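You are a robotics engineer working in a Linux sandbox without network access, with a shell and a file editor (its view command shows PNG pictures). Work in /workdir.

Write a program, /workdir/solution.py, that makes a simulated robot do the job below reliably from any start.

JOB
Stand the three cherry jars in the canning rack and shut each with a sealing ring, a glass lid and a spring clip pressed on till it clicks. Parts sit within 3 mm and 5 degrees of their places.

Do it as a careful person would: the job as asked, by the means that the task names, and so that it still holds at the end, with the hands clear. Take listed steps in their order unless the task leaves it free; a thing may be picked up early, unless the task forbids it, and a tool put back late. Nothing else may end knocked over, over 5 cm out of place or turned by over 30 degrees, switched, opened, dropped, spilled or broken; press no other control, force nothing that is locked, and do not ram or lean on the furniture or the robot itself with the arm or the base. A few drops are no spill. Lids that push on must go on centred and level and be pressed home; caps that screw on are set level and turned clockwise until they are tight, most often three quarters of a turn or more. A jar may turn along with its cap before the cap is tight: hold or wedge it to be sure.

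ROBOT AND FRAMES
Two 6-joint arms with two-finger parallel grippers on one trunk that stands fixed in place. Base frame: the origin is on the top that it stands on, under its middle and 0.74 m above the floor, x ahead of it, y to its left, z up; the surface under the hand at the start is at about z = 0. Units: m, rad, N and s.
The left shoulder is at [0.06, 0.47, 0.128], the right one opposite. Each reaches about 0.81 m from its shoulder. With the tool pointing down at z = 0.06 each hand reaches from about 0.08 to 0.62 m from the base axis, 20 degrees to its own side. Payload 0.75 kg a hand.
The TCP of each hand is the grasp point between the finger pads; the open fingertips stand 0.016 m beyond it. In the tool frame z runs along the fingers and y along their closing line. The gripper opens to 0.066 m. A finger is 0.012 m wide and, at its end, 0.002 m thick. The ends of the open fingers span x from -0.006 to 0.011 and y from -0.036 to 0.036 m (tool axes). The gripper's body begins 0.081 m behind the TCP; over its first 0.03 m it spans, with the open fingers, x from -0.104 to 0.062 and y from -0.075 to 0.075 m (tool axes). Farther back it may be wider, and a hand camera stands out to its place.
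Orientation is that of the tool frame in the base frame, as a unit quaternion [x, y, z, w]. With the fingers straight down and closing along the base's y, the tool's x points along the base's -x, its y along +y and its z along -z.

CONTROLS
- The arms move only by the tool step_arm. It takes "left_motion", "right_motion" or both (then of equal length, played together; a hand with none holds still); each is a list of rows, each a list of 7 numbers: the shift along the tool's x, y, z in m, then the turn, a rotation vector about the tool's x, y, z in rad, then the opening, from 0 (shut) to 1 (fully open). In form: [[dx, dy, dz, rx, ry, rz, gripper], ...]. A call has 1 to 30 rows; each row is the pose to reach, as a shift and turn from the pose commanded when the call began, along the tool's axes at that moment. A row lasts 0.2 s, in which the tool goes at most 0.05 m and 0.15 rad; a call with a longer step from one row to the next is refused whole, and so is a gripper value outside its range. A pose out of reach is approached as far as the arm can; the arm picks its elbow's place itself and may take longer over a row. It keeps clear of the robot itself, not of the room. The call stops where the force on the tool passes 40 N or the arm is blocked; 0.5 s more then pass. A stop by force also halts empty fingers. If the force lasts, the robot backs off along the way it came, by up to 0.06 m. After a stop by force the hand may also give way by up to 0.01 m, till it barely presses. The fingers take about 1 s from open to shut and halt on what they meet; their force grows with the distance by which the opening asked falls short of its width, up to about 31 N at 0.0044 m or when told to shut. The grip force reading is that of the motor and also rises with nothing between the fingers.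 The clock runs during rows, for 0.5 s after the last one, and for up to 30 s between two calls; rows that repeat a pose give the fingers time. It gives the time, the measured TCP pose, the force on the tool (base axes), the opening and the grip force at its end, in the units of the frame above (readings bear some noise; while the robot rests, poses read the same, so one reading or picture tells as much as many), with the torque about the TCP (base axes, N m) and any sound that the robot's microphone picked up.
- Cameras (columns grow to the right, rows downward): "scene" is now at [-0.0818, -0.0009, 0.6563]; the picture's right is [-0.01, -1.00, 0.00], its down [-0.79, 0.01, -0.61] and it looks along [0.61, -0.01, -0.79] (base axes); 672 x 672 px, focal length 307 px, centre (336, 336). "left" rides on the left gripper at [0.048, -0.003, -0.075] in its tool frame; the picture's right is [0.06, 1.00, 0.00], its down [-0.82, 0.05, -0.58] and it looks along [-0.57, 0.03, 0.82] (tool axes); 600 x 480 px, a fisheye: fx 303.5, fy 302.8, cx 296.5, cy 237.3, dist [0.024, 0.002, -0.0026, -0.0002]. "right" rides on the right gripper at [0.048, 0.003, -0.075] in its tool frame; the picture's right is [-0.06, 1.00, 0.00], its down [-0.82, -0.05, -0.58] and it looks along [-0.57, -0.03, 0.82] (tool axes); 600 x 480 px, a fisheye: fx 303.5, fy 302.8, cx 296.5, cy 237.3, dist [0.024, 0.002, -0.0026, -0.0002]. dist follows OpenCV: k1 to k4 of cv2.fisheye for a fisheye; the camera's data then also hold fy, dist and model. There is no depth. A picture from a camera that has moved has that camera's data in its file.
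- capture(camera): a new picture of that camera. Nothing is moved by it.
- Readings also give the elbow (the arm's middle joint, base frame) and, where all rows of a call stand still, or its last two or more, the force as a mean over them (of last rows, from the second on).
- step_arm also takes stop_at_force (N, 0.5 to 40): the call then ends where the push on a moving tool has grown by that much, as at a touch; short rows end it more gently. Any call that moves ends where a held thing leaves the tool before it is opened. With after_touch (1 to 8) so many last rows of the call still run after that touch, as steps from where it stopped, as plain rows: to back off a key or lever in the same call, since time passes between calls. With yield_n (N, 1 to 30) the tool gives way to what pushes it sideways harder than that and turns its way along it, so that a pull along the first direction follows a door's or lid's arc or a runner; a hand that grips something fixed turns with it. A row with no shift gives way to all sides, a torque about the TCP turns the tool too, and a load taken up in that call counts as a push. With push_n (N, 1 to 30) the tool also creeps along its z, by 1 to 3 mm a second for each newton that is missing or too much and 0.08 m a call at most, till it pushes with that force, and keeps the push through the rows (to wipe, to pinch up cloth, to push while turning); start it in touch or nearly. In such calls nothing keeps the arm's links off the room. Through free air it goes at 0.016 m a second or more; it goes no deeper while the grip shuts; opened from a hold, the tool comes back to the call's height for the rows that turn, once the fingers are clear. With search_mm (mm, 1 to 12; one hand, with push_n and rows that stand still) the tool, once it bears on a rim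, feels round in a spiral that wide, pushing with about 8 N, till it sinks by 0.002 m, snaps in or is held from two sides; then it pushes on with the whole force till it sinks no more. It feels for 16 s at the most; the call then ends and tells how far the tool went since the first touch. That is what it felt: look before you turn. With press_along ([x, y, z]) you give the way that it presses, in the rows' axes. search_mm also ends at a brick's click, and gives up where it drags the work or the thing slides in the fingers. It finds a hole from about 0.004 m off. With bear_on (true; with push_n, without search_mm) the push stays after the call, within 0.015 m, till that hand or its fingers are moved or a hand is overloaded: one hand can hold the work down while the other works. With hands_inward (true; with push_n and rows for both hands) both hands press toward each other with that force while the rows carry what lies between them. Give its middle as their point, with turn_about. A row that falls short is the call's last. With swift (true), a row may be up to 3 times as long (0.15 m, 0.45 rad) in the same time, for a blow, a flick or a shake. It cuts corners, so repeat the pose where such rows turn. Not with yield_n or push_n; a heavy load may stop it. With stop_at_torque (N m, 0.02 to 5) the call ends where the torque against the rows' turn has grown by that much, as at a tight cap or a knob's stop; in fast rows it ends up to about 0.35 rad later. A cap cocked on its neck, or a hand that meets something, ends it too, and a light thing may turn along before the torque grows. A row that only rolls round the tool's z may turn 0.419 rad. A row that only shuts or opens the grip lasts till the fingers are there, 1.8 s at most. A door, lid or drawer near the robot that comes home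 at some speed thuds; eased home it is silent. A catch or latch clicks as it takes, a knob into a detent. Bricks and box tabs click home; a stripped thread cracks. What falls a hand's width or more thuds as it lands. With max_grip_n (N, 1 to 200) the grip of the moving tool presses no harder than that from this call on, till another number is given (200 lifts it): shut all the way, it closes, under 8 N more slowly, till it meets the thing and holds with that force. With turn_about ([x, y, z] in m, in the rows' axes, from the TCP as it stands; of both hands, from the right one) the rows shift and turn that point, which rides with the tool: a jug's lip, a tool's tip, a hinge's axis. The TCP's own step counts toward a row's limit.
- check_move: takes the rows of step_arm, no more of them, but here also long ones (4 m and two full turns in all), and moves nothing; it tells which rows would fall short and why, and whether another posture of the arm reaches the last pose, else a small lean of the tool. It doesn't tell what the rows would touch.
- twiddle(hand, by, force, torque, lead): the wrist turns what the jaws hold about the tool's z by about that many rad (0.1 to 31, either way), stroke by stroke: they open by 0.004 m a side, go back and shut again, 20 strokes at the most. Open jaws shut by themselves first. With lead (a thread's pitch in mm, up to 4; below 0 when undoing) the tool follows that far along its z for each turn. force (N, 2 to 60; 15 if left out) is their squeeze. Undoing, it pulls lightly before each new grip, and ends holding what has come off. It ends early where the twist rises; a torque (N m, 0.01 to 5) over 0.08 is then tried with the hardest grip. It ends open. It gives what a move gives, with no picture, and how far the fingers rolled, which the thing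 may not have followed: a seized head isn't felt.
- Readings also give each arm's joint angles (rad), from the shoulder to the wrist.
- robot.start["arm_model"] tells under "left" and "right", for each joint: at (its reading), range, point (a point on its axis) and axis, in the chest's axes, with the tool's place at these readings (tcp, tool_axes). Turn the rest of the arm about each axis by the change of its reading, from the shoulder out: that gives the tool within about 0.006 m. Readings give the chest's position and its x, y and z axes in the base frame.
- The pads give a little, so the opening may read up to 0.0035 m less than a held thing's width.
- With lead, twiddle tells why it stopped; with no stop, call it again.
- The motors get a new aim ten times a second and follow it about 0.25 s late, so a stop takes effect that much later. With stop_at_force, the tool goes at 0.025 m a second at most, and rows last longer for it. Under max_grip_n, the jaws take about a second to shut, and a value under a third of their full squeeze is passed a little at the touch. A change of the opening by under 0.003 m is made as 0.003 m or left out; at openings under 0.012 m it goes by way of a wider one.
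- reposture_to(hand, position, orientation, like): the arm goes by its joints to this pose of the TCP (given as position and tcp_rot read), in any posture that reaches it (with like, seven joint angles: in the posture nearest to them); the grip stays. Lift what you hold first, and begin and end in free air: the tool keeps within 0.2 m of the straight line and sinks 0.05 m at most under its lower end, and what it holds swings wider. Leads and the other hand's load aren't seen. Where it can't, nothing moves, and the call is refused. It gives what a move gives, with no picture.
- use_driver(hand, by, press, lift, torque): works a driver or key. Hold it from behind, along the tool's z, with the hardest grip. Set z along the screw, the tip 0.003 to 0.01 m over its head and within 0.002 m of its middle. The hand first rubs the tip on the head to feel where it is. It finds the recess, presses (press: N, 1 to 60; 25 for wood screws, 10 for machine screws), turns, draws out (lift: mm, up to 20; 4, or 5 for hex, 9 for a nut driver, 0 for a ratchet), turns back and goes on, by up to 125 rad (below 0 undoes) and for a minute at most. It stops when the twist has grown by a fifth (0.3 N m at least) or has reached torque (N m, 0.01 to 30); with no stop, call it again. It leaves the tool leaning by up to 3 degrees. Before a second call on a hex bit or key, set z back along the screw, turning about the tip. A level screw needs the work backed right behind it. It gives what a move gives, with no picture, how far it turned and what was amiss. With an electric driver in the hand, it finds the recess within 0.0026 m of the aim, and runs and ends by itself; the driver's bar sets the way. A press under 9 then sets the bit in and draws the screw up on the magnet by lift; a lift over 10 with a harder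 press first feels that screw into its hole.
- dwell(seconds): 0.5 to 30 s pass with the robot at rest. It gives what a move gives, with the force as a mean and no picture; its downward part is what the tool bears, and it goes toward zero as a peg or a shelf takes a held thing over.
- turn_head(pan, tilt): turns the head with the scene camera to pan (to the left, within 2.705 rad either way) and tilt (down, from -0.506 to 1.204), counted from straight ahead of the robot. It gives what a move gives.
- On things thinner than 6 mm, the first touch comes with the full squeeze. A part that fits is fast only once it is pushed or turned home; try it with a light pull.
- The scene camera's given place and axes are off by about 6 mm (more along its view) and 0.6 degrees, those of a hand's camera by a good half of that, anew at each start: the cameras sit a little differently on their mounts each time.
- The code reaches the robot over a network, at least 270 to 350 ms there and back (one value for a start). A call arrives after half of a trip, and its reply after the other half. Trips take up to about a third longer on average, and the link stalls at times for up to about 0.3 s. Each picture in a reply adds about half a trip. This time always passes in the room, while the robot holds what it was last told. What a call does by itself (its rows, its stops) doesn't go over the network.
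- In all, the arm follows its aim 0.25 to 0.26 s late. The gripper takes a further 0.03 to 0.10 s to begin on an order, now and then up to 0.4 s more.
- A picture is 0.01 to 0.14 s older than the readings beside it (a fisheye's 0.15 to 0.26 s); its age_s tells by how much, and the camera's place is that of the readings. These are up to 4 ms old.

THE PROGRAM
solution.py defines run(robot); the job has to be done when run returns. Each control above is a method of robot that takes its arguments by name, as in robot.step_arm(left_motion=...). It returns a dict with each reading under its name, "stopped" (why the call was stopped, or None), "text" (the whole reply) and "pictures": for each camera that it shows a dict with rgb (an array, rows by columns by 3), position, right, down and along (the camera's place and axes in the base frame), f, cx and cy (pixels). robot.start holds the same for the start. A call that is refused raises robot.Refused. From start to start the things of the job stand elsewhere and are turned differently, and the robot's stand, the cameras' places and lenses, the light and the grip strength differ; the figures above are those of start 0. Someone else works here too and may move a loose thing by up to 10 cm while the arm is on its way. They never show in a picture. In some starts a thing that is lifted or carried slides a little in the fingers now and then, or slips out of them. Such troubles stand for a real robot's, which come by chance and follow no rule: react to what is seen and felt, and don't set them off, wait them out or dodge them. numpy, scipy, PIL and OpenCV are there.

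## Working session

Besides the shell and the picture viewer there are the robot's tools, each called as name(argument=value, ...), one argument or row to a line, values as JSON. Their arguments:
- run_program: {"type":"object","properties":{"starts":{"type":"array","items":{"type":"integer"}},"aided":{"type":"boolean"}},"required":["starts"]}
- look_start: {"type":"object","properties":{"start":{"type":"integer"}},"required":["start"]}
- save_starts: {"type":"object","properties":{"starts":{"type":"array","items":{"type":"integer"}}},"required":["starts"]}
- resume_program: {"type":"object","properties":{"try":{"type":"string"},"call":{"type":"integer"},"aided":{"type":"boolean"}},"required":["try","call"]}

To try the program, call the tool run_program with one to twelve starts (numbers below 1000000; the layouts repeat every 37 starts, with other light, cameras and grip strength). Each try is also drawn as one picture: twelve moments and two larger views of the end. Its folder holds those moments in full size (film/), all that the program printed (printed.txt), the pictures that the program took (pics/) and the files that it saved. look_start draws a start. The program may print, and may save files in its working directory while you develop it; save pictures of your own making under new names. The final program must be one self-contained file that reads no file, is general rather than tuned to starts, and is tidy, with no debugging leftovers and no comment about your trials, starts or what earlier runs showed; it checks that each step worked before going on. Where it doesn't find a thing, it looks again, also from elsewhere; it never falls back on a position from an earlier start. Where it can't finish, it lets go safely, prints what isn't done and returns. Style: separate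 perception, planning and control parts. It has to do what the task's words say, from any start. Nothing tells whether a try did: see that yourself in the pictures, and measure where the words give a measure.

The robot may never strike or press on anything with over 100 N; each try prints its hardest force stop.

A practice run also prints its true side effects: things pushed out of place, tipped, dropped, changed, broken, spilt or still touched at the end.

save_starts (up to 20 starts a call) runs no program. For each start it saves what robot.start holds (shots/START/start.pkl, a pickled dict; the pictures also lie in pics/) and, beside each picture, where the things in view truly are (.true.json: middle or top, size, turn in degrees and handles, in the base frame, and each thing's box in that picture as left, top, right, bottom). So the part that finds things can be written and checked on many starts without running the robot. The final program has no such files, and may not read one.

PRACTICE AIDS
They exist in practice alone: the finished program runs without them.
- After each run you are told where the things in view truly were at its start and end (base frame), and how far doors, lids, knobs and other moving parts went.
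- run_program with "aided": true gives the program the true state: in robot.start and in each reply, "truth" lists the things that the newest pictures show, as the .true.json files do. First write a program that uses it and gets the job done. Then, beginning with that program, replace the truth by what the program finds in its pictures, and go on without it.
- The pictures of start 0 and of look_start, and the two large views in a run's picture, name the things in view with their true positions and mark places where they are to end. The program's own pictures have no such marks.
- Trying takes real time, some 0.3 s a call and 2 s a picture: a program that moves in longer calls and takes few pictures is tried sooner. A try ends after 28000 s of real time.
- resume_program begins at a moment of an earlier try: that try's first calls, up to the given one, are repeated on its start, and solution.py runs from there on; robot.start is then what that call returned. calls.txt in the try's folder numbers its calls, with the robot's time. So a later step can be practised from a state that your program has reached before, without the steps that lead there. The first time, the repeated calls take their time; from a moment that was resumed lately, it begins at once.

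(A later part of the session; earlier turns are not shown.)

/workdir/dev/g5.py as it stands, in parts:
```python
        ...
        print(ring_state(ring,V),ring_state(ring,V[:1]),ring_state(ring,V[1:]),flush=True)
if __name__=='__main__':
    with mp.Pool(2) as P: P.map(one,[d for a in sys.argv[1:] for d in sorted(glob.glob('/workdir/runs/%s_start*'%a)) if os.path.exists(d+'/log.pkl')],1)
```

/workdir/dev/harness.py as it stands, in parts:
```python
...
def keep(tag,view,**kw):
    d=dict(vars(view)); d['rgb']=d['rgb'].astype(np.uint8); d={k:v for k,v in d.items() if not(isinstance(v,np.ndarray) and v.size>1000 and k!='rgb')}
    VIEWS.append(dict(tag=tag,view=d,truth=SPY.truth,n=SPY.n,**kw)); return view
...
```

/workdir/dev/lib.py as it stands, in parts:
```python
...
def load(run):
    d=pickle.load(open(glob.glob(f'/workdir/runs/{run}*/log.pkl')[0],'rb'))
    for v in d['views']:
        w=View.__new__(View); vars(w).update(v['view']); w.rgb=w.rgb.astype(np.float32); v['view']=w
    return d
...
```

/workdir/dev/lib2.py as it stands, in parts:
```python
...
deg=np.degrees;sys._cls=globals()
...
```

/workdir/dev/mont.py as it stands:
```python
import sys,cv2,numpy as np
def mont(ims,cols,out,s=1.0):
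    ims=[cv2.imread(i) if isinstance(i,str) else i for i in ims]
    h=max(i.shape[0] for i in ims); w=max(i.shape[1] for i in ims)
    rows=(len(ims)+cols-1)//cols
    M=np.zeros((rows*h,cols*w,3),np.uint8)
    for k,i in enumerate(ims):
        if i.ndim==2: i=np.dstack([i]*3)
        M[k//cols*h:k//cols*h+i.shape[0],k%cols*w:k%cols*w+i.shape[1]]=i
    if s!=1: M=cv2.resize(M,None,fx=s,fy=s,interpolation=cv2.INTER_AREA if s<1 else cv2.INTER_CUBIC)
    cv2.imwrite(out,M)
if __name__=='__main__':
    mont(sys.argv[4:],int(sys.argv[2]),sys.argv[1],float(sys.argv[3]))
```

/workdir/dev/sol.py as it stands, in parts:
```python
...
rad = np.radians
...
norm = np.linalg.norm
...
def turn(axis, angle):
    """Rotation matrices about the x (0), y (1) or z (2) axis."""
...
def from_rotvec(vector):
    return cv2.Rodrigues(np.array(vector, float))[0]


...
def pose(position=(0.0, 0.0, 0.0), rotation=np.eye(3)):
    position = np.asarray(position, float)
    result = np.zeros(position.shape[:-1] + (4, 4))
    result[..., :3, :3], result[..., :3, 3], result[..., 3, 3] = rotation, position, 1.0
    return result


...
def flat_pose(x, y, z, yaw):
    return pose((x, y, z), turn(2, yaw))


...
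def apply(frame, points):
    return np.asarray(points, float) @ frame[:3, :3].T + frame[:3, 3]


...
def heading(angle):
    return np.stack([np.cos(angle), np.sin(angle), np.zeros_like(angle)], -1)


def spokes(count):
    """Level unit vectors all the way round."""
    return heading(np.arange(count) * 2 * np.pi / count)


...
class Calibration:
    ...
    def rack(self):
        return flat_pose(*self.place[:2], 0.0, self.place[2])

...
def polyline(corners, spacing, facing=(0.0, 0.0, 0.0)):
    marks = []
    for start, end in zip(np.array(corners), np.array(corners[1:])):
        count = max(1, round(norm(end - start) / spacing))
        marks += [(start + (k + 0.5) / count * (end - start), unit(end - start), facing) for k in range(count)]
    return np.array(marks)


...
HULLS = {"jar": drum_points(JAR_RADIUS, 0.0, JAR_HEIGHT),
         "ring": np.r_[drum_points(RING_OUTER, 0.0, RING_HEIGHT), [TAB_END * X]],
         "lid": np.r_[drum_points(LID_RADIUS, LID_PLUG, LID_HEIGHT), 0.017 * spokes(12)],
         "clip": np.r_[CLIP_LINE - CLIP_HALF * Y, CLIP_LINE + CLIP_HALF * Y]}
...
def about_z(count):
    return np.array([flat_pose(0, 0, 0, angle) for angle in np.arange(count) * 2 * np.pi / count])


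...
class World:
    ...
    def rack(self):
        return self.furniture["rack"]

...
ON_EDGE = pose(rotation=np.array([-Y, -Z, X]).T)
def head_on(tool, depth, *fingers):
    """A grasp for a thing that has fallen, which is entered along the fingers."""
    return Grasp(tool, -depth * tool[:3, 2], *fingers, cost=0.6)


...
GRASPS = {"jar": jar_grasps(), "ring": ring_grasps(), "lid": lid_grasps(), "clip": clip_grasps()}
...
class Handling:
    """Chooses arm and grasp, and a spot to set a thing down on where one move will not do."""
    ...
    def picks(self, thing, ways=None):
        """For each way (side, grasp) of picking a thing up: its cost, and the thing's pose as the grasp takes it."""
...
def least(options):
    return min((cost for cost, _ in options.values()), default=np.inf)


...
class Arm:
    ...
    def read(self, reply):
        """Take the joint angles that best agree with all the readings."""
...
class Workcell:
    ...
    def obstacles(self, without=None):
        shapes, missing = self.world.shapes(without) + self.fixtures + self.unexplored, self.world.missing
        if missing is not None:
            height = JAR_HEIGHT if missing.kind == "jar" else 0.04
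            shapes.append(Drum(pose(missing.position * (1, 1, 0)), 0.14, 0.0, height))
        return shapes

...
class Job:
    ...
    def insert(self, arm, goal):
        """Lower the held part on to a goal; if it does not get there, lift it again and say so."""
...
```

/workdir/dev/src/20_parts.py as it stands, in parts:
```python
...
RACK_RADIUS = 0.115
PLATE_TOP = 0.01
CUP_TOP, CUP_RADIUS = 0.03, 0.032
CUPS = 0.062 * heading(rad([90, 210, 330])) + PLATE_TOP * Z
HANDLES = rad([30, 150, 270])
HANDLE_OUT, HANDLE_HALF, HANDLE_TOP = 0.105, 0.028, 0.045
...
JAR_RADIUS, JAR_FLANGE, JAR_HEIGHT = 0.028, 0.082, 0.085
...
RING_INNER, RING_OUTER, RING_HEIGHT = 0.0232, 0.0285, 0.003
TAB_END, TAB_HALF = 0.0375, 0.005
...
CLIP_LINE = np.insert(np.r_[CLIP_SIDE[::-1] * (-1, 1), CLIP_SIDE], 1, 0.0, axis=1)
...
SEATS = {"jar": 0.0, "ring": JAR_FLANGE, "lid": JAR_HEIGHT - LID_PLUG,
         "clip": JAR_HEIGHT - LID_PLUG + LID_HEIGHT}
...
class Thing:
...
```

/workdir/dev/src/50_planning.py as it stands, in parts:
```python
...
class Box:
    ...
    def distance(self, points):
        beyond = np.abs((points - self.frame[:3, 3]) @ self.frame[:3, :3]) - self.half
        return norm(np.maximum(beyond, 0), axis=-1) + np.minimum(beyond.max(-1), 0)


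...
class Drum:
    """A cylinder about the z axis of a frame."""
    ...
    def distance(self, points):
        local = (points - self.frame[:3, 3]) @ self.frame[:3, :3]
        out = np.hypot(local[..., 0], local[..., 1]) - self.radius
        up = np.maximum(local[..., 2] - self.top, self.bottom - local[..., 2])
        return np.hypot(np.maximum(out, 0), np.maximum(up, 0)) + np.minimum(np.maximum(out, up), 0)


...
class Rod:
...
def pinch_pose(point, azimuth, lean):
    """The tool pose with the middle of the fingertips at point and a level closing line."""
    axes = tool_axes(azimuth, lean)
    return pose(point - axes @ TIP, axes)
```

View /workdir/v/a.png

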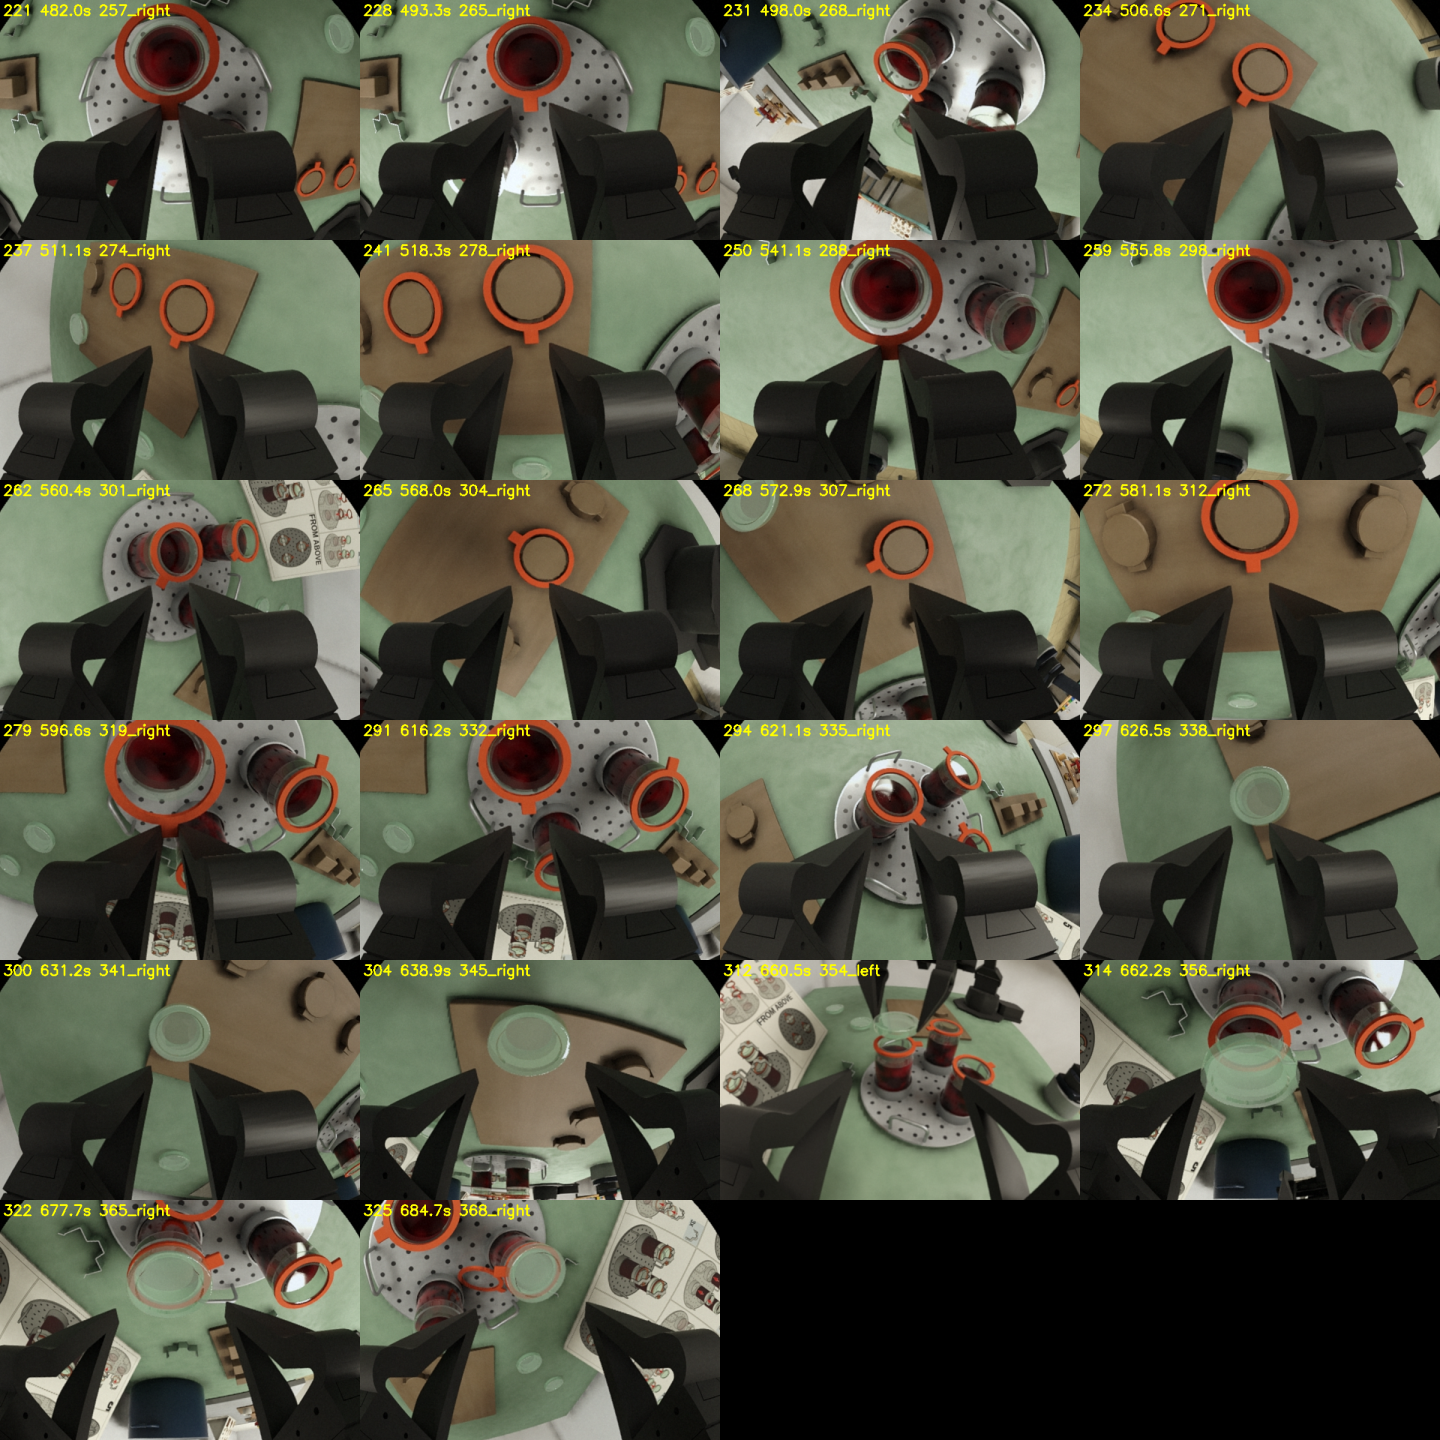

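```bash
cd /workdir/runs/039_start1031; sed -n 312,332p calls.txt; cat pics/365_right.json; echo; cat pics/368_right.json; python3 - <<'E'
import sys;sys.path.insert(0,'/workdir/dev')
from mont import mont
mont(['pics/354_left.png','pics/356_right.png','pics/365_right.png','pics/368_right.png','pics/372_right.png','film/07_677s.png'],3,'/workdir/v/a.png',0.9)
E
```

```text
312 660.5 s capture
313 661.9 s step_arm
314 662.2 s capture
315 666.9 s step_arm
316 669.0 s step_arm
317 671.0 s step_arm
318 672.3 s step_arm
319 673.9 s step_arm
320 676.1 s step_arm
321 677.4 s step_arm
322 677.7 s capture
323 683.1 s step_arm
324 684.3 s step_arm
325 684.7 s capture
326 690.2 s step_arm
327 694.8 s step_arm
328 696.1 s step_arm
329 696.4 s capture
330 698.8 s step_arm
331 700.4 s step_arm
332 702.4 s step_arm
{"position": [0.3626, -0.0702, 0.1831], "right": [-0.9239, 0.3827, -0.0124], "down": [0.2039, 0.5192, 0.83], "along": [0.324, 0.7642, -0.5576], "f": 303.5, "cx": 296.5, "cy": 237.3, "fy": 302.8, "dist": [0.024, 0.002, -0.0026, -0.0002], "model": "fisheye", "age_s": 0.197}
{"position": [0.3088, 0.0431, 0.2283], "right": [0.8515, 0.2846, 0.4402], "down": [-0.0992, -0.7371, 0.6684], "along": [0.5148, -0.6128, -0.5996], "f": 303.5, "cx": 296.5, "cy": 237.3, "fy": 302.8, "dist": [0.024, 0.002, -0.0026, -0.0002], "model": "fisheye", "age_s": 0.168}
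```

View /workdir/v/a.png

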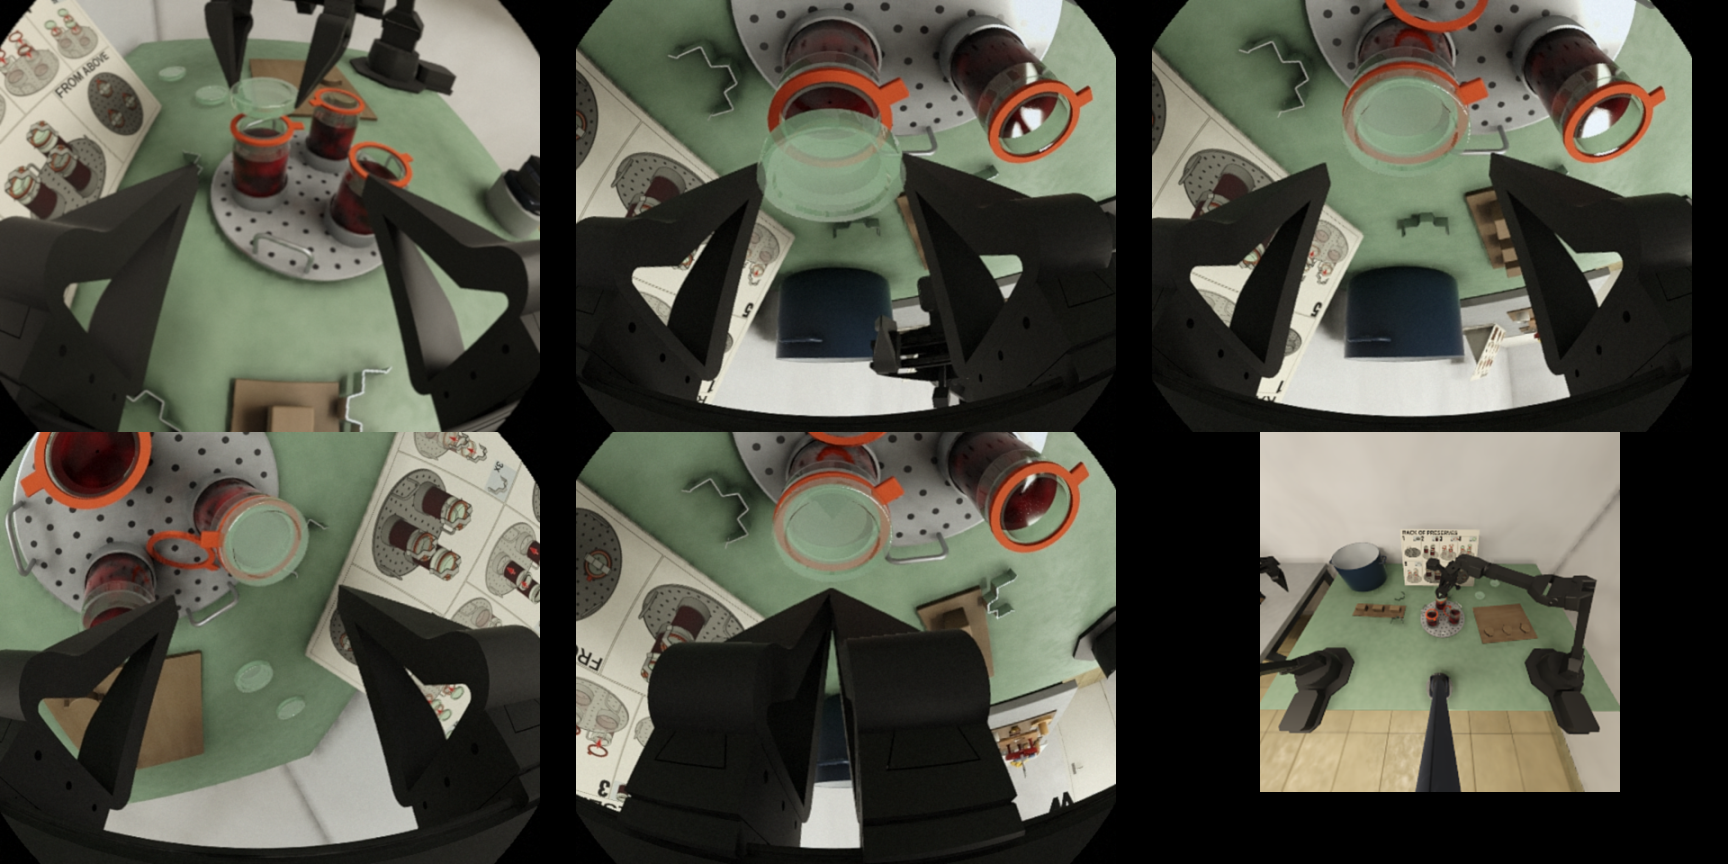

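```bash
cd /workdir; cp solution.py dev/solution_039.py; cp -r dev/src dev/src_old7; cat > solution.py <<'E'
def run(robot):
    print({k: v for k, v in robot.start.items() if k.endswith(("position", "tcp_rot", "angles", "clock", "force", "heard"))})
    for camera in ("scene", "right", "left"):
        reply = robot.capture(camera=camera)
        print(camera, [(t["centre"], t["tilt"]) for t in reply["truth"] if "ring" in t["name"] and "board" not in t["name"]])
E
```

```text
(no output)
```

resume_program(
  try="039_start1031",
  call=315,
  aided=true,
)

```text
start 1031: the program ran to its end; ended at 669 s after 3 calls; force stops 0; side effects: pj lid2 is still touched; picture: runs/040_start1031/film.png
truly, at the start (base frame, m): canning rack middle [0.329, -0.014, 0.023], turned -83.0 degrees; open cherry jar middle [0.24, 0.182, 0.042], turned -1.0 degrees; sealing ring middle [0.251, -0.238, 0.022], turned -84.0 degrees; glass lid middle [0.477, -0.229, 0.01], turned -121.0 degrees; open cherry jar middle [0.273, 0.444, 0.042], turned -26.0 degrees; sealing ring middle [0.261, -0.327, 0.022], turned -84.0 degrees; glass lid middle [0.365, -0.431, 0.018], turned -63.0 degrees; open cherry jar middle [0.168, 0.337, 0.042], turned 147.0 degrees; sealing ring middle [0.27, -0.417, 0.022], turned -84.0 degrees; glass lid middle [0.579, -0.336, 0.01], turned 107.0 degrees; spring clip middle [0.48, -0.033, 0.007], turned -106.0 degrees; spring clip middle [0.473, 0.225, 0.007], turned -24.0 degrees; spring clip middle [0.308, 0.215, 0.011], turned 82.0 degrees; ring board middle [0.306, -0.323, 0.011], turned -84.0 degrees; leaflet middle [0.661, 0.003, 0.133], turned -91.0 degrees; clip board middle [0.373, 0.323, 0.019], turned -93.0 degrees
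truly, at the end (base frame, m): canning rack middle [0.329, -0.014, 0.023], turned -83.0 degrees; open cherry jar middle [0.306, -0.071, 0.052], turned -115.0 degrees; sealing ring middle [0.287, 0.034, 0.094], turned 112.0 degrees; glass lid middle [0.477, -0.229, 0.01], turned -121.0 degrees; open cherry jar middle [0.292, 0.036, 0.052], turned 138.0 degrees; sealing ring middle [0.31, -0.07, 0.094], turned -67.0 degrees; glass lid middle [0.391, -0.005, 0.121], turned -104.0 degrees; open cherry jar middle [0.391, -0.006, 0.052], turned 129.0 degrees; sealing ring middle [0.387, -0.006, 0.094], turned 97.0 degrees; glass lid middle [0.579, -0.336, 0.01], turned 107.0 degrees; spring clip middle [0.48, -0.033, 0.007], turned -106.0 degrees; spring clip middle [0.473, 0.225, 0.007], turned -24.0 degrees; spring clip middle [0.308, 0.215, 0.011], turned 82.0 degrees; leaflet middle [0.661, 0.003, 0.133], turned -91.0 degrees; clip board middle [0.373, 0.323, 0.019], turned -93.0 degrees; ring board middle [0.306, -0.323, 0.011], turned -84.0 degrees
{'clock': 666.9, 'left_position': [0.2621, 0.5708, 0.2756], 'left_tcp_rot': [-0.234, 0.972, -0.026, 0.015], 'left_wrist_force': [1.4, -0.7, -5.6], 'left_grasp_force': 0.1, 'left_joint angles': [-0.513, -0.436, 0.0, 1.84, 0.059, 1.724, -0.033], 'right_position': [0.3901, -0.0058, 0.1329], 'right_tcp_rot': [-0.561, 0.807, 0.081, 0.163], 'right_wrist_force': [-1.8, -1.5, -0.4], 'right_grasp_force': 15.6, 'right_joint angles': [0.937, 0.522, 0.0, 1.18, 0.052, 1.079, -0.295], 'chest position': [0.0002, 0.0, 0.1279]}
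scene [([0.287, 0.034, 0.094], 0), ([0.31, -0.07, 0.094], 0), ([0.387, -0.006, 0.094], 0), ([0.48, -0.033, 0.007], 90), ([0.473, 0.225, 0.007], 90), ([0.308, 0.215, 0.011], 78)]
right [([0.287, 0.034, 0.094], 0), ([0.31, -0.07, 0.094], 0), ([0.387, -0.006, 0.094], 0), ([0.48, -0.033, 0.007], 90), ([0.473, 0.225, 0.007], 90), ([0.308, 0.215, 0.011], 78)]
left [([0.287, 0.034, 0.094], 0), ([0.31, -0.07, 0.094], 0), ([0.387, -0.006, 0.094], 0), ([0.48, -0.033, 0.007], 90), ([0.473, 0.225, 0.007], 90), ([0.308, 0.215, 0.011], 78)]
```

resume_program(
  try="039_start1031",
  call=316,
  aided=true,
)

```text
start 1031: the program ran to its end; ended at 671 s after 3 calls; force stops 0; side effects: pj lid2 is still touched; pj lid2 does not stay where it was left; picture: runs/041_start1031/film.png
truly, at the start (base frame, m): canning rack middle [0.329, -0.014, 0.023], turned -83.0 degrees; open cherry jar middle [0.24, 0.182, 0.042], turned -1.0 degrees; sealing ring middle [0.251, -0.238, 0.022], turned -84.0 degrees; glass lid middle [0.477, -0.229, 0.01], turned -121.0 degrees; open cherry jar middle [0.273, 0.444, 0.042], turned -26.0 degrees; sealing ring middle [0.261, -0.327, 0.022], turned -84.0 degrees; glass lid middle [0.365, -0.431, 0.018], turned -63.0 degrees; open cherry jar middle [0.168, 0.337, 0.042], turned 147.0 degrees; sealing ring middle [0.27, -0.417, 0.022], turned -84.0 degrees; glass lid middle [0.579, -0.336, 0.01], turned 107.0 degrees; spring clip middle [0.48, -0.033, 0.007], turned -106.0 degrees; spring clip middle [0.473, 0.225, 0.007], turned -24.0 degrees; spring clip middle [0.308, 0.215, 0.011], turned 82.0 degrees; ring board middle [0.306, -0.323, 0.011], turned -84.0 degrees; leaflet middle [0.661, 0.003, 0.133],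 turned -91.0 degrees; clip board middle [0.373, 0.323, 0.019], turned -93.0 degrees
truly, at the end (base frame, m): canning rack middle [0.329, -0.014, 0.023], turned -83.0 degrees; open cherry jar middle [0.306, -0.071, 0.052], turned -115.0 degrees; sealing ring middle [0.287, 0.034, 0.094], turned 112.0 degrees; glass lid middle [0.477, -0.229, 0.01], turned -121.0 degrees; open cherry jar middle [0.292, 0.036, 0.052], turned 138.0 degrees; sealing ring middle [0.31, -0.07, 0.094], turned -67.0 degrees; glass lid middle [0.393, -0.004, 0.108], turned -102.0 degrees; open cherry jar middle [0.391, -0.006, 0.052], turned 129.0 degrees; sealing ring middle [0.387, -0.006, 0.094], turned 97.0 degrees; glass lid middle [0.579, -0.336, 0.01], turned 107.0 degrees; spring clip middle [0.48, -0.033, 0.007], turned -106.0 degrees; spring clip middle [0.473, 0.225, 0.007], turned -24.0 degrees; spring clip middle [0.308, 0.215, 0.011], turned 82.0 degrees; leaflet middle [0.661, 0.003, 0.133], turned -91.0 degrees; clip board middle [0.373, 0.323, 0.019], turned -93.0 degrees; ring board middle [0.306, -0.323, 0.011], turned -84.0 degrees
{'clock': 669.0, 'left_position': [0.2616, 0.5717, 0.2765], 'left_tcp_rot': [-0.234, 0.972, -0.025, 0.017], 'left_wrist_force': [1.8, -0.6, -3.9], 'left_mean force': [1.05, -0.01, -3.73], 'left_grasp_force': 0.1, 'left_joint angles': [-0.517, -0.438, 0.0, 1.838, 0.058, 1.724, -0.035], 'right_position': [0.3921, -0.0055, 0.1202], 'right_tcp_rot': [-0.574, 0.799, 0.089, 0.157], 'right_wrist_force': [1.6, 1.1, 3.9], 'right_mean force': [0.72, 1.3, 3.31], 'right_grasp_force': 15.5, 'right_joint angles': [0.923, 0.539, 0.0, 1.192, 0.089, 1.056, -0.354], 'chest position': [0.0002, 0.0, 0.1279]}
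scene [([0.287, 0.034, 0.094], 0), ([0.31, -0.07, 0.094], 0), ([0.387, -0.006, 0.094], 0), ([0.48, -0.033, 0.007], 90), ([0.473, 0.225, 0.007], 90), ([0.308, 0.215, 0.011], 78)]
right [([0.287, 0.034, 0.094], 0), ([0.31, -0.07, 0.094], 0), ([0.387, -0.006, 0.094], 0), ([0.48, -0.033, 0.007], 90), ([0.473, 0.225, 0.007], 90), ([0.308, 0.215, 0.011], 78)]
left [([0.287, 0.034, 0.094], 0), ([0.31, -0.07, 0.094], 0), ([0.387, -0.006, 0.094], 0), ([0.48, -0.033, 0.007], 90), ([0.473, 0.225, 0.007], 90), ([0.308, 0.215, 0.011], 78)]
```

resume_program(
  try="039_start1031",
  call=318,
  aided=true,
)

```text
start 1031: the program ran to its end; ended at 674 s after 3 calls; force stops 0; side effects: pj lid2 is still touched; pj ring3 is still touched; picture: runs/042_start1031/film.png
truly, at the start (base frame, m): canning rack middle [0.329, -0.014, 0.023], turned -83.0 degrees; open cherry jar middle [0.24, 0.182, 0.042], turned -1.0 degrees; sealing ring middle [0.251, -0.238, 0.022], turned -84.0 degrees; glass lid middle [0.477, -0.229, 0.01], turned -121.0 degrees; open cherry jar middle [0.273, 0.444, 0.042], turned -26.0 degrees; sealing ring middle [0.261, -0.327, 0.022], turned -84.0 degrees; glass lid middle [0.365, -0.431, 0.018], turned -63.0 degrees; open cherry jar middle [0.168, 0.337, 0.042], turned 147.0 degrees; sealing ring middle [0.27, -0.417, 0.022], turned -84.0 degrees; glass lid middle [0.579, -0.336, 0.01], turned 107.0 degrees; spring clip middle [0.48, -0.033, 0.007], turned -106.0 degrees; spring clip middle [0.473, 0.225, 0.007], turned -24.0 degrees; spring clip middle [0.308, 0.215, 0.011], turned 82.0 degrees; ring board middle [0.306, -0.323, 0.011], turned -84.0 degrees; leaflet middle [0.661, 0.003, 0.133], turned -91.0 degrees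; clip board middle [0.373, 0.323, 0.019], turned -93.0 degrees
truly, at the end (base frame, m): canning rack middle [0.329, -0.014, 0.023], turned -83.0 degrees; open cherry jar middle [0.306, -0.071, 0.052], turned -115.0 degrees; sealing ring middle [0.286, 0.035, 0.094], turned 115.0 degrees; glass lid middle [0.477, -0.229, 0.01], turned -121.0 degrees; open cherry jar middle [0.291, 0.036, 0.052], turned 138.0 degrees; sealing ring middle [0.361, -0.042, 0.031], turned 61.0 degrees; glass lid middle [0.392, -0.004, 0.097], turned -103.0 degrees; open cherry jar middle [0.391, -0.005, 0.053], turned 128.0 degrees; sealing ring middle [0.386, -0.004, 0.094], turned 96.0 degrees; glass lid middle [0.579, -0.336, 0.01], turned 107.0 degrees; spring clip middle [0.48, -0.033, 0.007], turned -106.0 degrees; spring clip middle [0.473, 0.225, 0.007], turned -24.0 degrees; spring clip middle [0.308, 0.215, 0.011], turned 82.0 degrees; leaflet middle [0.661, 0.003, 0.133], turned -91.0 degrees; clip board middle [0.373, 0.323, 0.019], turned -93.0 degrees; ring board middle [0.306, -0.323, 0.011], turned -84.0 degrees
{'clock': 672.3, 'left_position': [0.2617, 0.5719, 0.2772], 'left_tcp_rot': [-0.234, 0.972, -0.024, 0.018], 'left_wrist_force': [2.1, -0.4, -3.0], 'left_grasp_force': 0.1, 'left_joint angles': [-0.517, -0.44, 0.0, 1.836, 0.058, 1.724, -0.037], 'right_position': [0.3907, -0.005, 0.1082], 'right_tcp_rot': [-0.57, 0.801, 0.091, 0.158], 'right_wrist_force': [2.3, 3.1, 1.3], 'right_grasp_force': 15.6, 'right_joint angles': [0.925, 0.545, 0.0, 1.223, 0.091, 1.018, -0.347], 'chest position': [0.0002, 0.0, 0.1279]}
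scene [([0.286, 0.035, 0.094], 0), ([0.36, -0.042, 0.032], 133), ([0.386, -0.004, 0.094], 1), ([0.48, -0.033, 0.007], 90), ([0.473, 0.225, 0.007], 90), ([0.308, 0.215, 0.011], 78)]
right [([0.286, 0.035, 0.094], 0), ([0.361, -0.042, 0.031], 134), ([0.386, -0.004, 0.094], 1), ([0.48, -0.033, 0.007], 90), ([0.473, 0.225, 0.007], 90), ([0.308, 0.215, 0.011], 78)]
left [([0.286, 0.035, 0.094], 0), ([0.361, -0.042, 0.031], 134), ([0.386, -0.004, 0.094], 1), ([0.48, -0.033, 0.007], 90), ([0.473, 0.225, 0.007], 90), ([0.308, 0.215, 0.011], 78)]
```

resume_program(
  try="039_start1031",
  call=317,
  aided=true,
)

```text
start 1031: the program ran to its end; ended at 673 s after 3 calls; force stops 0; side effects: pj lid2 is still touched; pj ring3 is still touched; picture: runs/043_start1031/film.png
truly, at the start (base frame, m): canning rack middle [0.329, -0.014, 0.023], turned -83.0 degrees; open cherry jar middle [0.24, 0.182, 0.042], turned -1.0 degrees; sealing ring middle [0.251, -0.238, 0.022], turned -84.0 degrees; glass lid middle [0.477, -0.229, 0.01], turned -121.0 degrees; open cherry jar middle [0.273, 0.444, 0.042], turned -26.0 degrees; sealing ring middle [0.261, -0.327, 0.022], turned -84.0 degrees; glass lid middle [0.365, -0.431, 0.018], turned -63.0 degrees; open cherry jar middle [0.168, 0.337, 0.042], turned 147.0 degrees; sealing ring middle [0.27, -0.417, 0.022], turned -84.0 degrees; glass lid middle [0.579, -0.336, 0.01], turned 107.0 degrees; spring clip middle [0.48, -0.033, 0.007], turned -106.0 degrees; spring clip middle [0.473, 0.225, 0.007], turned -24.0 degrees; spring clip middle [0.308, 0.215, 0.011], turned 82.0 degrees; ring board middle [0.306, -0.323, 0.011], turned -84.0 degrees; leaflet middle [0.661, 0.003, 0.133], turned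 -91.0 degrees; clip board middle [0.373, 0.323, 0.019], turned -93.0 degrees
truly, at the end (base frame, m): canning rack middle [0.329, -0.014, 0.023], turned -83.0 degrees; open cherry jar middle [0.306, -0.071, 0.052], turned -115.0 degrees; sealing ring middle [0.286, 0.035, 0.094], turned 115.0 degrees; glass lid middle [0.477, -0.229, 0.01], turned -121.0 degrees; open cherry jar middle [0.291, 0.036, 0.052], turned 138.0 degrees; sealing ring middle [0.31, -0.07, 0.094], turned -67.0 degrees; glass lid middle [0.392, -0.003, 0.097], turned -103.0 degrees; open cherry jar middle [0.391, -0.005, 0.053], turned 128.0 degrees; sealing ring middle [0.386, -0.004, 0.094], turned 97.0 degrees; glass lid middle [0.579, -0.336, 0.01], turned 107.0 degrees; spring clip middle [0.48, -0.033, 0.007], turned -106.0 degrees; spring clip middle [0.473, 0.225, 0.007], turned -24.0 degrees; spring clip middle [0.308, 0.215, 0.011], turned 82.0 degrees; leaflet middle [0.661, 0.003, 0.133], turned -91.0 degrees; clip board middle [0.373, 0.323, 0.019], turned -93.0 degrees; ring board middle [0.306, -0.323, 0.011], turned -84.0 degrees
{'clock': 671.0, 'left_position': [0.2617, 0.5718, 0.2769], 'left_tcp_rot': [-0.234, 0.972, -0.024, 0.018], 'left_wrist_force': [2.0, -0.4, -3.3], 'left_mean force': [1.25, 0.12, -3.08], 'left_grasp_force': 0.1, 'left_joint angles': [-0.517, -0.438, 0.0, 1.838, 0.058, 1.724, -0.037], 'right_position': [0.3912, -0.0049, 0.1084], 'right_tcp_rot': [-0.573, 0.799, 0.091, 0.159], 'right_wrist_force': [1.5, 0.4, 8.7], 'right_mean force': [0.57, 0.5, 7.5], 'right_grasp_force': 15.5, 'right_joint angles': [0.925, 0.545, 0.0, 1.223, 0.093, 1.016, -0.354], 'chest position': [0.0002, 0.0, 0.1279]}
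scene [([0.286, 0.035, 0.094], 0), ([0.31, -0.07, 0.094], 0), ([0.386, -0.004, 0.094], 1), ([0.48, -0.033, 0.007], 90), ([0.473, 0.225, 0.007], 90), ([0.308, 0.215, 0.011], 78)]
right [([0.286, 0.035, 0.094], 0), ([0.31, -0.07, 0.094], 0), ([0.386, -0.004, 0.094], 1), ([0.48, -0.033, 0.007], 90), ([0.473, 0.225, 0.007], 90), ([0.308, 0.215, 0.011], 78)]
left [([0.286, 0.035, 0.094], 0), ([0.31, -0.07, 0.094], 0), ([0.386, -0.004, 0.094], 1), ([0.48, -0.033, 0.007], 90), ([0.473, 0.225, 0.007], 90), ([0.308, 0.215, 0.011], 78)]
```

```bash
cd /workdir; cp dev/solution_039.py solution.py; cat dev/drops.py; ls runs/038_start87 | head -40; cat dev/ed.py dev/build.py dev/tr.sh
```

```text
exec(open('/workdir/dev/lib2.py').read())
DROPS=[]
for d in sorted(glob.glob('/workdir/runs/036_start*')):
    R=Run(d)
    for rec in pickle.load(open(d+'/drops.pkl','rb')):
        if 'truth' not in rec or len(rec['close'])<3: continue
        W=World();W.furniture,loose,W.stacks=rec['world'];W.loose=[Thing(*t) for t in loose]
        rk=[t for w in R.views.values() for t in w['truth'] if t['name']=='canning rack' and w['n']<=rec['close'][-1]][-1]
        g=(W.rack[:3,3]-rk['centre'])*[1,1,0];t=rec['truth']
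        C=[u for n in rec['close'] for u in R.views[n]['truth'] if u['name']==t['name'] and norm(np.subtract(u['centre'],t['centre']))<.03]
        t=C[-1] if C else t
        rec.update(R=R,W=W,truth=t,c=np.array(t['centre'])+g,name='%s %d %s'%(d[-2:],rec['n'],rec['kind']));DROPS.append(rec)
def views_of(rec,key):
    V=[rec['R'].view(n) for n in rec[key]];align_views(V,rec['W'].rack);return V
calls.txt
ck_clip0_678.pkl
ck_clip0_701.pkl
ck_clip0_723.pkl
ck_clip1_522.pkl
ck_clip1_544.pkl
ck_clip1_566.pkl
ck_clip1_585.pkl
ck_clip1_608.pkl
ck_clip1_632.pkl
ck_clip2_434.pkl
ck_clip2_457.pkl
ck_clip2_478.pkl
ck_jar0_168.pkl
ck_jar1_134.pkl
ck_jar2_100.pkl
ck_lid0_294.pkl
ck_lid1_390.pkl
ck_lid2_343.pkl
ck_ring0_202.pkl
ck_ring1_265.pkl
ck_ring2_238.pkl
film
film.png
log.pkl
pics
printed.txt
solution.py
trace.txt
import glob,atexit,sys
_S={f:open(f).read() for f in sorted(glob.glob('/workdir/dev/src/*.py'))}
def _f(a):
    F=[f for f,s in _S.items() for _ in range(s.count(a))]
    if len(F)!=1: print('EDIT FAILED (%d matches):'%len(F),a[:90]);return None
    return F[0]
def _w(f,s): _S[f]=s;open(f,'w').write(s)
def sub(a,b):
    f=_f(a)
    if f: _w(f,_S[f].replace(a,b))
def between(a,b,new):
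    f=_f(a)
    if f: s=_S[f];i=s.index(a);j=s.index(b,i) if b else len(s);_w(f,s[:i]+new+s[j:])
import sys,glob
src=''.join(open(f).read() for f in sorted(glob.glob('/workdir/dev/src/*.py')))
open('/workdir/dev/sol.py','w').write(src)
if len(sys.argv)>1:
    src+='\n\n'+open('/workdir/dev/harness.py').read()+'\n'+open(sys.argv[1]).read()
open('/workdir/solution.py','w').write(src)
#!/bin/sh
# condensed trace
grep -v -E "^ *[0-9]+ +[0-9]+s +(rack [lr] after_look \[|trim|lower|shut|cal |jar under)" $1/trace.txt | cut -c1-150
```

```bash
cd /workdir/dev; cat > m1.py <<'E'
# rest poses of parts dropped on to a rack with three jars (rack frame), by quasi-static descent
exec(open('/workdir/dev/lib2.py').read())
def dense(kind):
    if kind=='ring': return np.concatenate([r*spokes(32)+z*Z for r in(RING_OUTER,RING_INNER) for z in(0,.003)]+[[(x,y,z) for x in(.033,TAB_END) for y in(-.005,.005) for z in(0,.003)]])
    if kind=='lid': return np.concatenate([r*spokes(28)+z*Z for r,z in((.028,.009),(.028,.019),(.018,0),(.012,.019),(.008,0),(.021,.019))])
    P=polyline(CLIP_LINE,.003)[:,0];P=np.r_[P,CLIP_LINE];return np.concatenate([P+y*Y for y in(-.007,0,.007)])
def dist(p):
    d=np.minimum(p[...,2],Drum(pose(),RACK_RADIUS,-1,PLATE_TOP).distance(p))
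    for c in CUPS:
        r=np.hypot(p[...,0]-c[0],p[...,1]-c[1])
        for R,top in((CUP_RADIUS,CUP_TOP),(JAR_RADIUS,.095)):
            o,u=r-R,p[...,2]-top;d=np.minimum(d,np.hypot(np.maximum(o,0),np.maximum(u,0))+np.minimum(np.maximum(o,u),0))
    for a in HANDLES:
        F=flat_pose(*HANDLE_OUT*heading(a),a);c=apply(F,[(0,-.025,0),(0,-.025,.042),(0,.025,.042),(0,.025,0)])
        for s,e in zip(c,c[1:]): d=np.minimum(d,Rod(s,e,.003).distance(p))
    return d
rng=np.random.default_rng(1);out={}
for kind in('ring','lid','clip'):
    P=dense(kind);c=P.mean(0);P=P-c;N=260
    r=.11*np.sqrt(rng.uniform(0,1,N));a=rng.uniform(0,2*np.pi,N);pos=np.c_[r*np.cos(a),r*np.sin(a),np.full(N,.135)]
    Rm=Rotation.from_rotvec(rng.normal(size=(N,3))*[.6,.6,0]).as_matrix()@turn(2,rng.uniform(0,7,N))
    mu=rng.uniform(0,.35,N)
    for it in range(3500):
        s=np.exp(rng.uniform(np.log(.0003),np.log(.004),(N,1)));dp=rng.normal(size=(N,3))*s;dw=rng.normal(size=(N,3))*s*35
        dp[:,2]=-np.abs(dp[:,2]);p2=pos+dp;R2=Rotation.from_rotvec(dw).as_matrix()@Rm
        gap=dist(P@R2.transpose(0,2,1)+p2[:,None]).min(1)
        ok=(gap>-.0003)&(-dp[:,2]>mu*np.hypot(norm(dp[:,:2],axis=1),.02*norm(dw,axis=1))*(pos[:,2]<.085))
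        pos[ok]=p2[ok];Rm[ok]=R2[ok]
    F=pose(pos-Rm@c,Rm);keep=(pos[:,2]<.075)&(norm(pos[:,:2],axis=1)<.125)
    F=F[keep]
    if kind=='ring': F=np.array([f@pose(RING_HEIGHT*Z,turn(0,np.pi)) if f[2,2]<0 else f for f in F])
    out[kind]=F;print(kind,keep.sum(),'tilt',np.histogram(deg(np.arccos(np.abs(F[:,2,2]))),[0,10,30,50,70,91])[0],'r',np.histogram(norm(pos[keep,:2],axis=1),[0,.02,.04,.06,.08,.1,.13])[0],flush=True)
pickle.dump(out,open('/workdir/dev/mc.pkl','wb'))
E
time OMP_NUM_THREADS=1 python3 m1.py
```

```text
ring 218 tilt [87 74 16  4 37] r [24 13 25 56 24 76]
lid 175 tilt [100  20  29   0  26] r [33  5 10 52 26 49]
clip 224 tilt [ 46  28  22  10 118] r [17 11 27 41 51 77]
real	7m40.526s
user	7m10.569s
sys	0m0.176s
```

```bash
cd /workdir/dev; cat > m2.py <<'E'
exec(open('/workdir/dev/lib2.py').read())
import time,multiprocessing as mp
cv2.setNumThreads(1)
MC=pickle.load(open('/workdir/dev/mc.pkl','rb'))
CK=[sorted(glob.glob(d+'/ck_*'),key=lambda f:int(f.split('_')[-1][:-4]))[-1] for d in sorted(glob.glob('/workdir/runs/038_*'))]
def case(kind,k):
    J=pickle.load(open(CK[k%len(CK)],'rb'))[1];W=J.world;rng=np.random.default_rng(k);h=list(SEATS).index(kind);cup=k%3
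    for c,s in enumerate(W.stacks):
        for kk in list(SEATS)[h+1:]+([kind] if c==cup or rng.uniform()<.5 else []): s.pop(kk,None)
    th=Thing(kind,W.rack@MC[kind][k]);W.loose=[th];W.missing=None
    return J,th,cup
def picks_of(J,th):
    for g in(0,.002,.004):
        p=Handling(J.cell.models,J.cell.obstacles(th),th.kind,g).picks(th)
        if p: return g,p
    return None,{}
def one(a):
    kind,k=a;J,th,cup=case(kind,k);t=time.time();g,p=picks_of(J,th)
    return kind,k,g,least(p),time.time()-t
if __name__=='__main__':
    for kind in sys.argv[1].split(','):
        with mp.Pool(2) as P: R=P.map(one,[(kind,k) for k in range(int(sys.argv[2]))],4)
        r=np.array([norm(apply(MC[kind][x[1]],HULLS[kind].mean(0))[:2]) for x in R]);g=np.array([9 if x[2] is None else x[2]*1e3 for x in R])
        print(kind,'t %.1f'%np.mean([x[4] for x in R]),Counter(g.tolist()))
        for lo,hi in((0,.025),(.025,.05),(.05,.075),(.075,.1),(.1,.13)): print('  r',lo,sorted(Counter(g[(r>=lo)&(r<hi)].tolist()).items()))
        pickle.dump(R,open('/tmp/m2_%s.pkl'%kind,'wb'))
E
time OMP_NUM_THREADS=1 python3 m2.py ring,lid,clip 170
```

```text
ring t 0.3 Counter({9.0: 68, 0.0: 58, 4.0: 34, 2.0: 10})
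  r 0 [(4.0, 2), (9.0, 16)]
  r 0.025 [(0.0, 1), (9.0, 14)]
  r 0.05 [(0.0, 3), (2.0, 2), (4.0, 13), (9.0, 27)]
  r 0.075 [(0.0, 10), (2.0, 3), (4.0, 14), (9.0, 6)]
  r 0.1 [(0.0, 44), (2.0, 5), (4.0, 5), (9.0, 5)]
lid t 1.6 Counter({0.0: 106, 9.0: 31, 2.0: 20, 4.0: 13})
  r 0 [(0.0, 1), (2.0, 4), (4.0, 2), (9.0, 27)]
  r 0.025 [(0.0, 2), (2.0, 2), (4.0, 2), (9.0, 1)]
  r 0.05 [(0.0, 25), (2.0, 9), (4.0, 8), (9.0, 3)]
  r 0.075 [(0.0, 34), (2.0, 3), (4.0, 1)]
  r 0.1 [(0.0, 44), (2.0, 2)]
clip t 0.4 Counter({9.0: 68, 0.0: 68, 2.0: 18, 4.0: 16})
  r 0 [(2.0, 1), (9.0, 8)]
  r 0.025 [(0.0, 1), (4.0, 2), (9.0, 15)]
  r 0.05 [(0.0, 7), (2.0, 2), (4.0, 4), (9.0, 23)]
  r 0.075 [(0.0, 17), (2.0, 6), (4.0, 8), (9.0, 16)]
  r 0.1 [(0.0, 43), (2.0, 9), (4.0, 2), (9.0, 6)]
real	3m13.236s
user	6m6.357s
sys	0m0.757s
```

```bash
cd /workdir/dev; cat > m3.py <<'E'
exec(open('/workdir/dev/m2.py').read().split('def one')[0])
def one(a):
    kind,k=a;J,th,cup=case(kind,k);W=J.world;out=[]
    for c in range(3):
        keep=W.stacks[c]
        if 'clip' in keep: out.append(None);continue
        W.stacks[c]={};g,p=picks_of(J,th);W.stacks[c]=keep;out.append(9 if g is None else g*1e3)
    keep=W.stacks;W.stacks=[s if 'clip' in s else {} for s in keep];g,p=picks_of(J,th)
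    return k,out[cup],min(o for o in out if o is not None),9 if g is None else g*1e3,norm(apply(MC[kind][k],HULLS[kind].mean(0))[:2]),deg(np.arccos(th.frame[2,2])),apply(MC[kind][k],HULLS[kind].mean(0))[2]
if __name__=='__main__':
    for kind in sys.argv[1].split(','):
        K=[x[1] for x in pickle.load(open('/tmp/m2_%s.pkl'%kind,'rb')) if x[2] is None]
        with mp.Pool(2) as P: R=P.map(one,[(kind,k) for k in K],4)
        print(kind,len(R))
        for i,n in((1,'own'),(2,'best one'),(3,'all')): print('  ',n,sorted(Counter(x[i] for x in R).items()))
        print('   left:',[(x[0],round(x[4]*1e3),round(x[5]),round(x[6]*1e3)) for x in R if x[3]>3])
E
time OMP_NUM_THREADS=1 python3 m3.py ring,lid,clip
```

```text
ring 68
   own [(0.0, 9), (2.0, 8), (4.0, 8), (9, 43)]
   best one [(0.0, 30), (2.0, 21), (4.0, 10), (9, 7)]
   all [(0.0, 61), (2.0, 3), (9, 4)]
   left: [(12, 121, 15, 9), (48, 23, 85, 39), (51, 126, 13, 8), (168, 117, 15, 9)]
lid 31
   own [(0.0, 10), (2.0, 9), (4.0, 8), (9, 4)]
   best one [(0.0, 18), (2.0, 11), (4.0, 2)]
   all [(0.0, 19), (2.0, 11), (4.0, 1)]
   left: [(27, 1, 0, 19)]
clip 68
   own [(0.0, 24), (2.0, 6), (4.0, 3), (9, 35)]
   best one [(0.0, 45), (2.0, 4), (4.0, 9), (9, 10)]
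   all [(0.0, 52), (2.0, 5), (4.0, 4), (9, 7)]
   left: [(15, 47, 90, 17), (16, 104, 9, 22), (27, 32, 90, 17), (32, 13, 0, 27), (46, 86, 100, 41), (95, 80, 1, 28), (108, 69, 90, 17), (110, 50, 0, 27), (123, 60, 104, 41), (154, 78, 90, 17), (166, 118, 82, 14)]
real	2m52.874s
user	5m15.069s
sys	0m0.481s
```

```bash
cd /workdir/dev; cat > m4.py <<'E'
exec(open('/workdir/dev/m2.py').read().split('def one')[0])
BASE=GRASPS['ring'][:15]
def more(n,leans,fleans):
    G=[]
    for spin,roll in itertools.product(about_z(n)[1:],(0.,np.pi)):
        G+=[head_on(spin@pinch_pose((.0258,0,.0003+.003*abs(np.sin(l))),roll+np.pi/2,l),.011,.016,.005,18) for l in rad(leans)]
        G+=[head_on(spin@ON_EDGE@pinch_pose((0,-.0015,.02+.003*abs(np.sin(l))),roll,l),.014,.016,.003,18) for l in rad(fleans)]
    return G
V={'16':more(16,[0],[0]),'12 w25':more(12,[0,25,-25],[0]),'12 w25,50':more(12,[0,25,-25,50,-50],[0]),'12 w25,50 f40':more(12,[0,25,-25,50,-50],[0,40,-40])}
def one(k):
    J,th,cup=case('ring',k);out=[]
    for G in V.values():
        GRASPS['ring']=BASE+G;g,p=picks_of(J,th);out.append(9 if g is None else g*1e3)
    return out
with mp.Pool(2) as P: R=np.array(P.map(one,range(170),4))
for n,c in zip(V,R.T): print(n,sorted(Counter(c.tolist()).items()),c[[12,48,51,168]])
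E
time OMP_NUM_THREADS=1 python3 m4.py
```

```text
16 [(0.0, 69), (2.0, 19), (4.0, 34), (9.0, 48)] [9. 9. 9. 9.]
12 w25 [(0.0, 77), (2.0, 21), (4.0, 38), (9.0, 34)] [0. 9. 0. 2.]
12 w25,50 [(0.0, 83), (2.0, 19), (4.0, 37), (9.0, 31)] [0. 9. 0. 2.]
12 w25,50 f40 [(0.0, 84), (2.0, 19), (4.0, 39), (9.0, 28)] [0. 9. 0. 2.]
real	2m57.816s
user	5m36.957s
sys	0m0.342s
```

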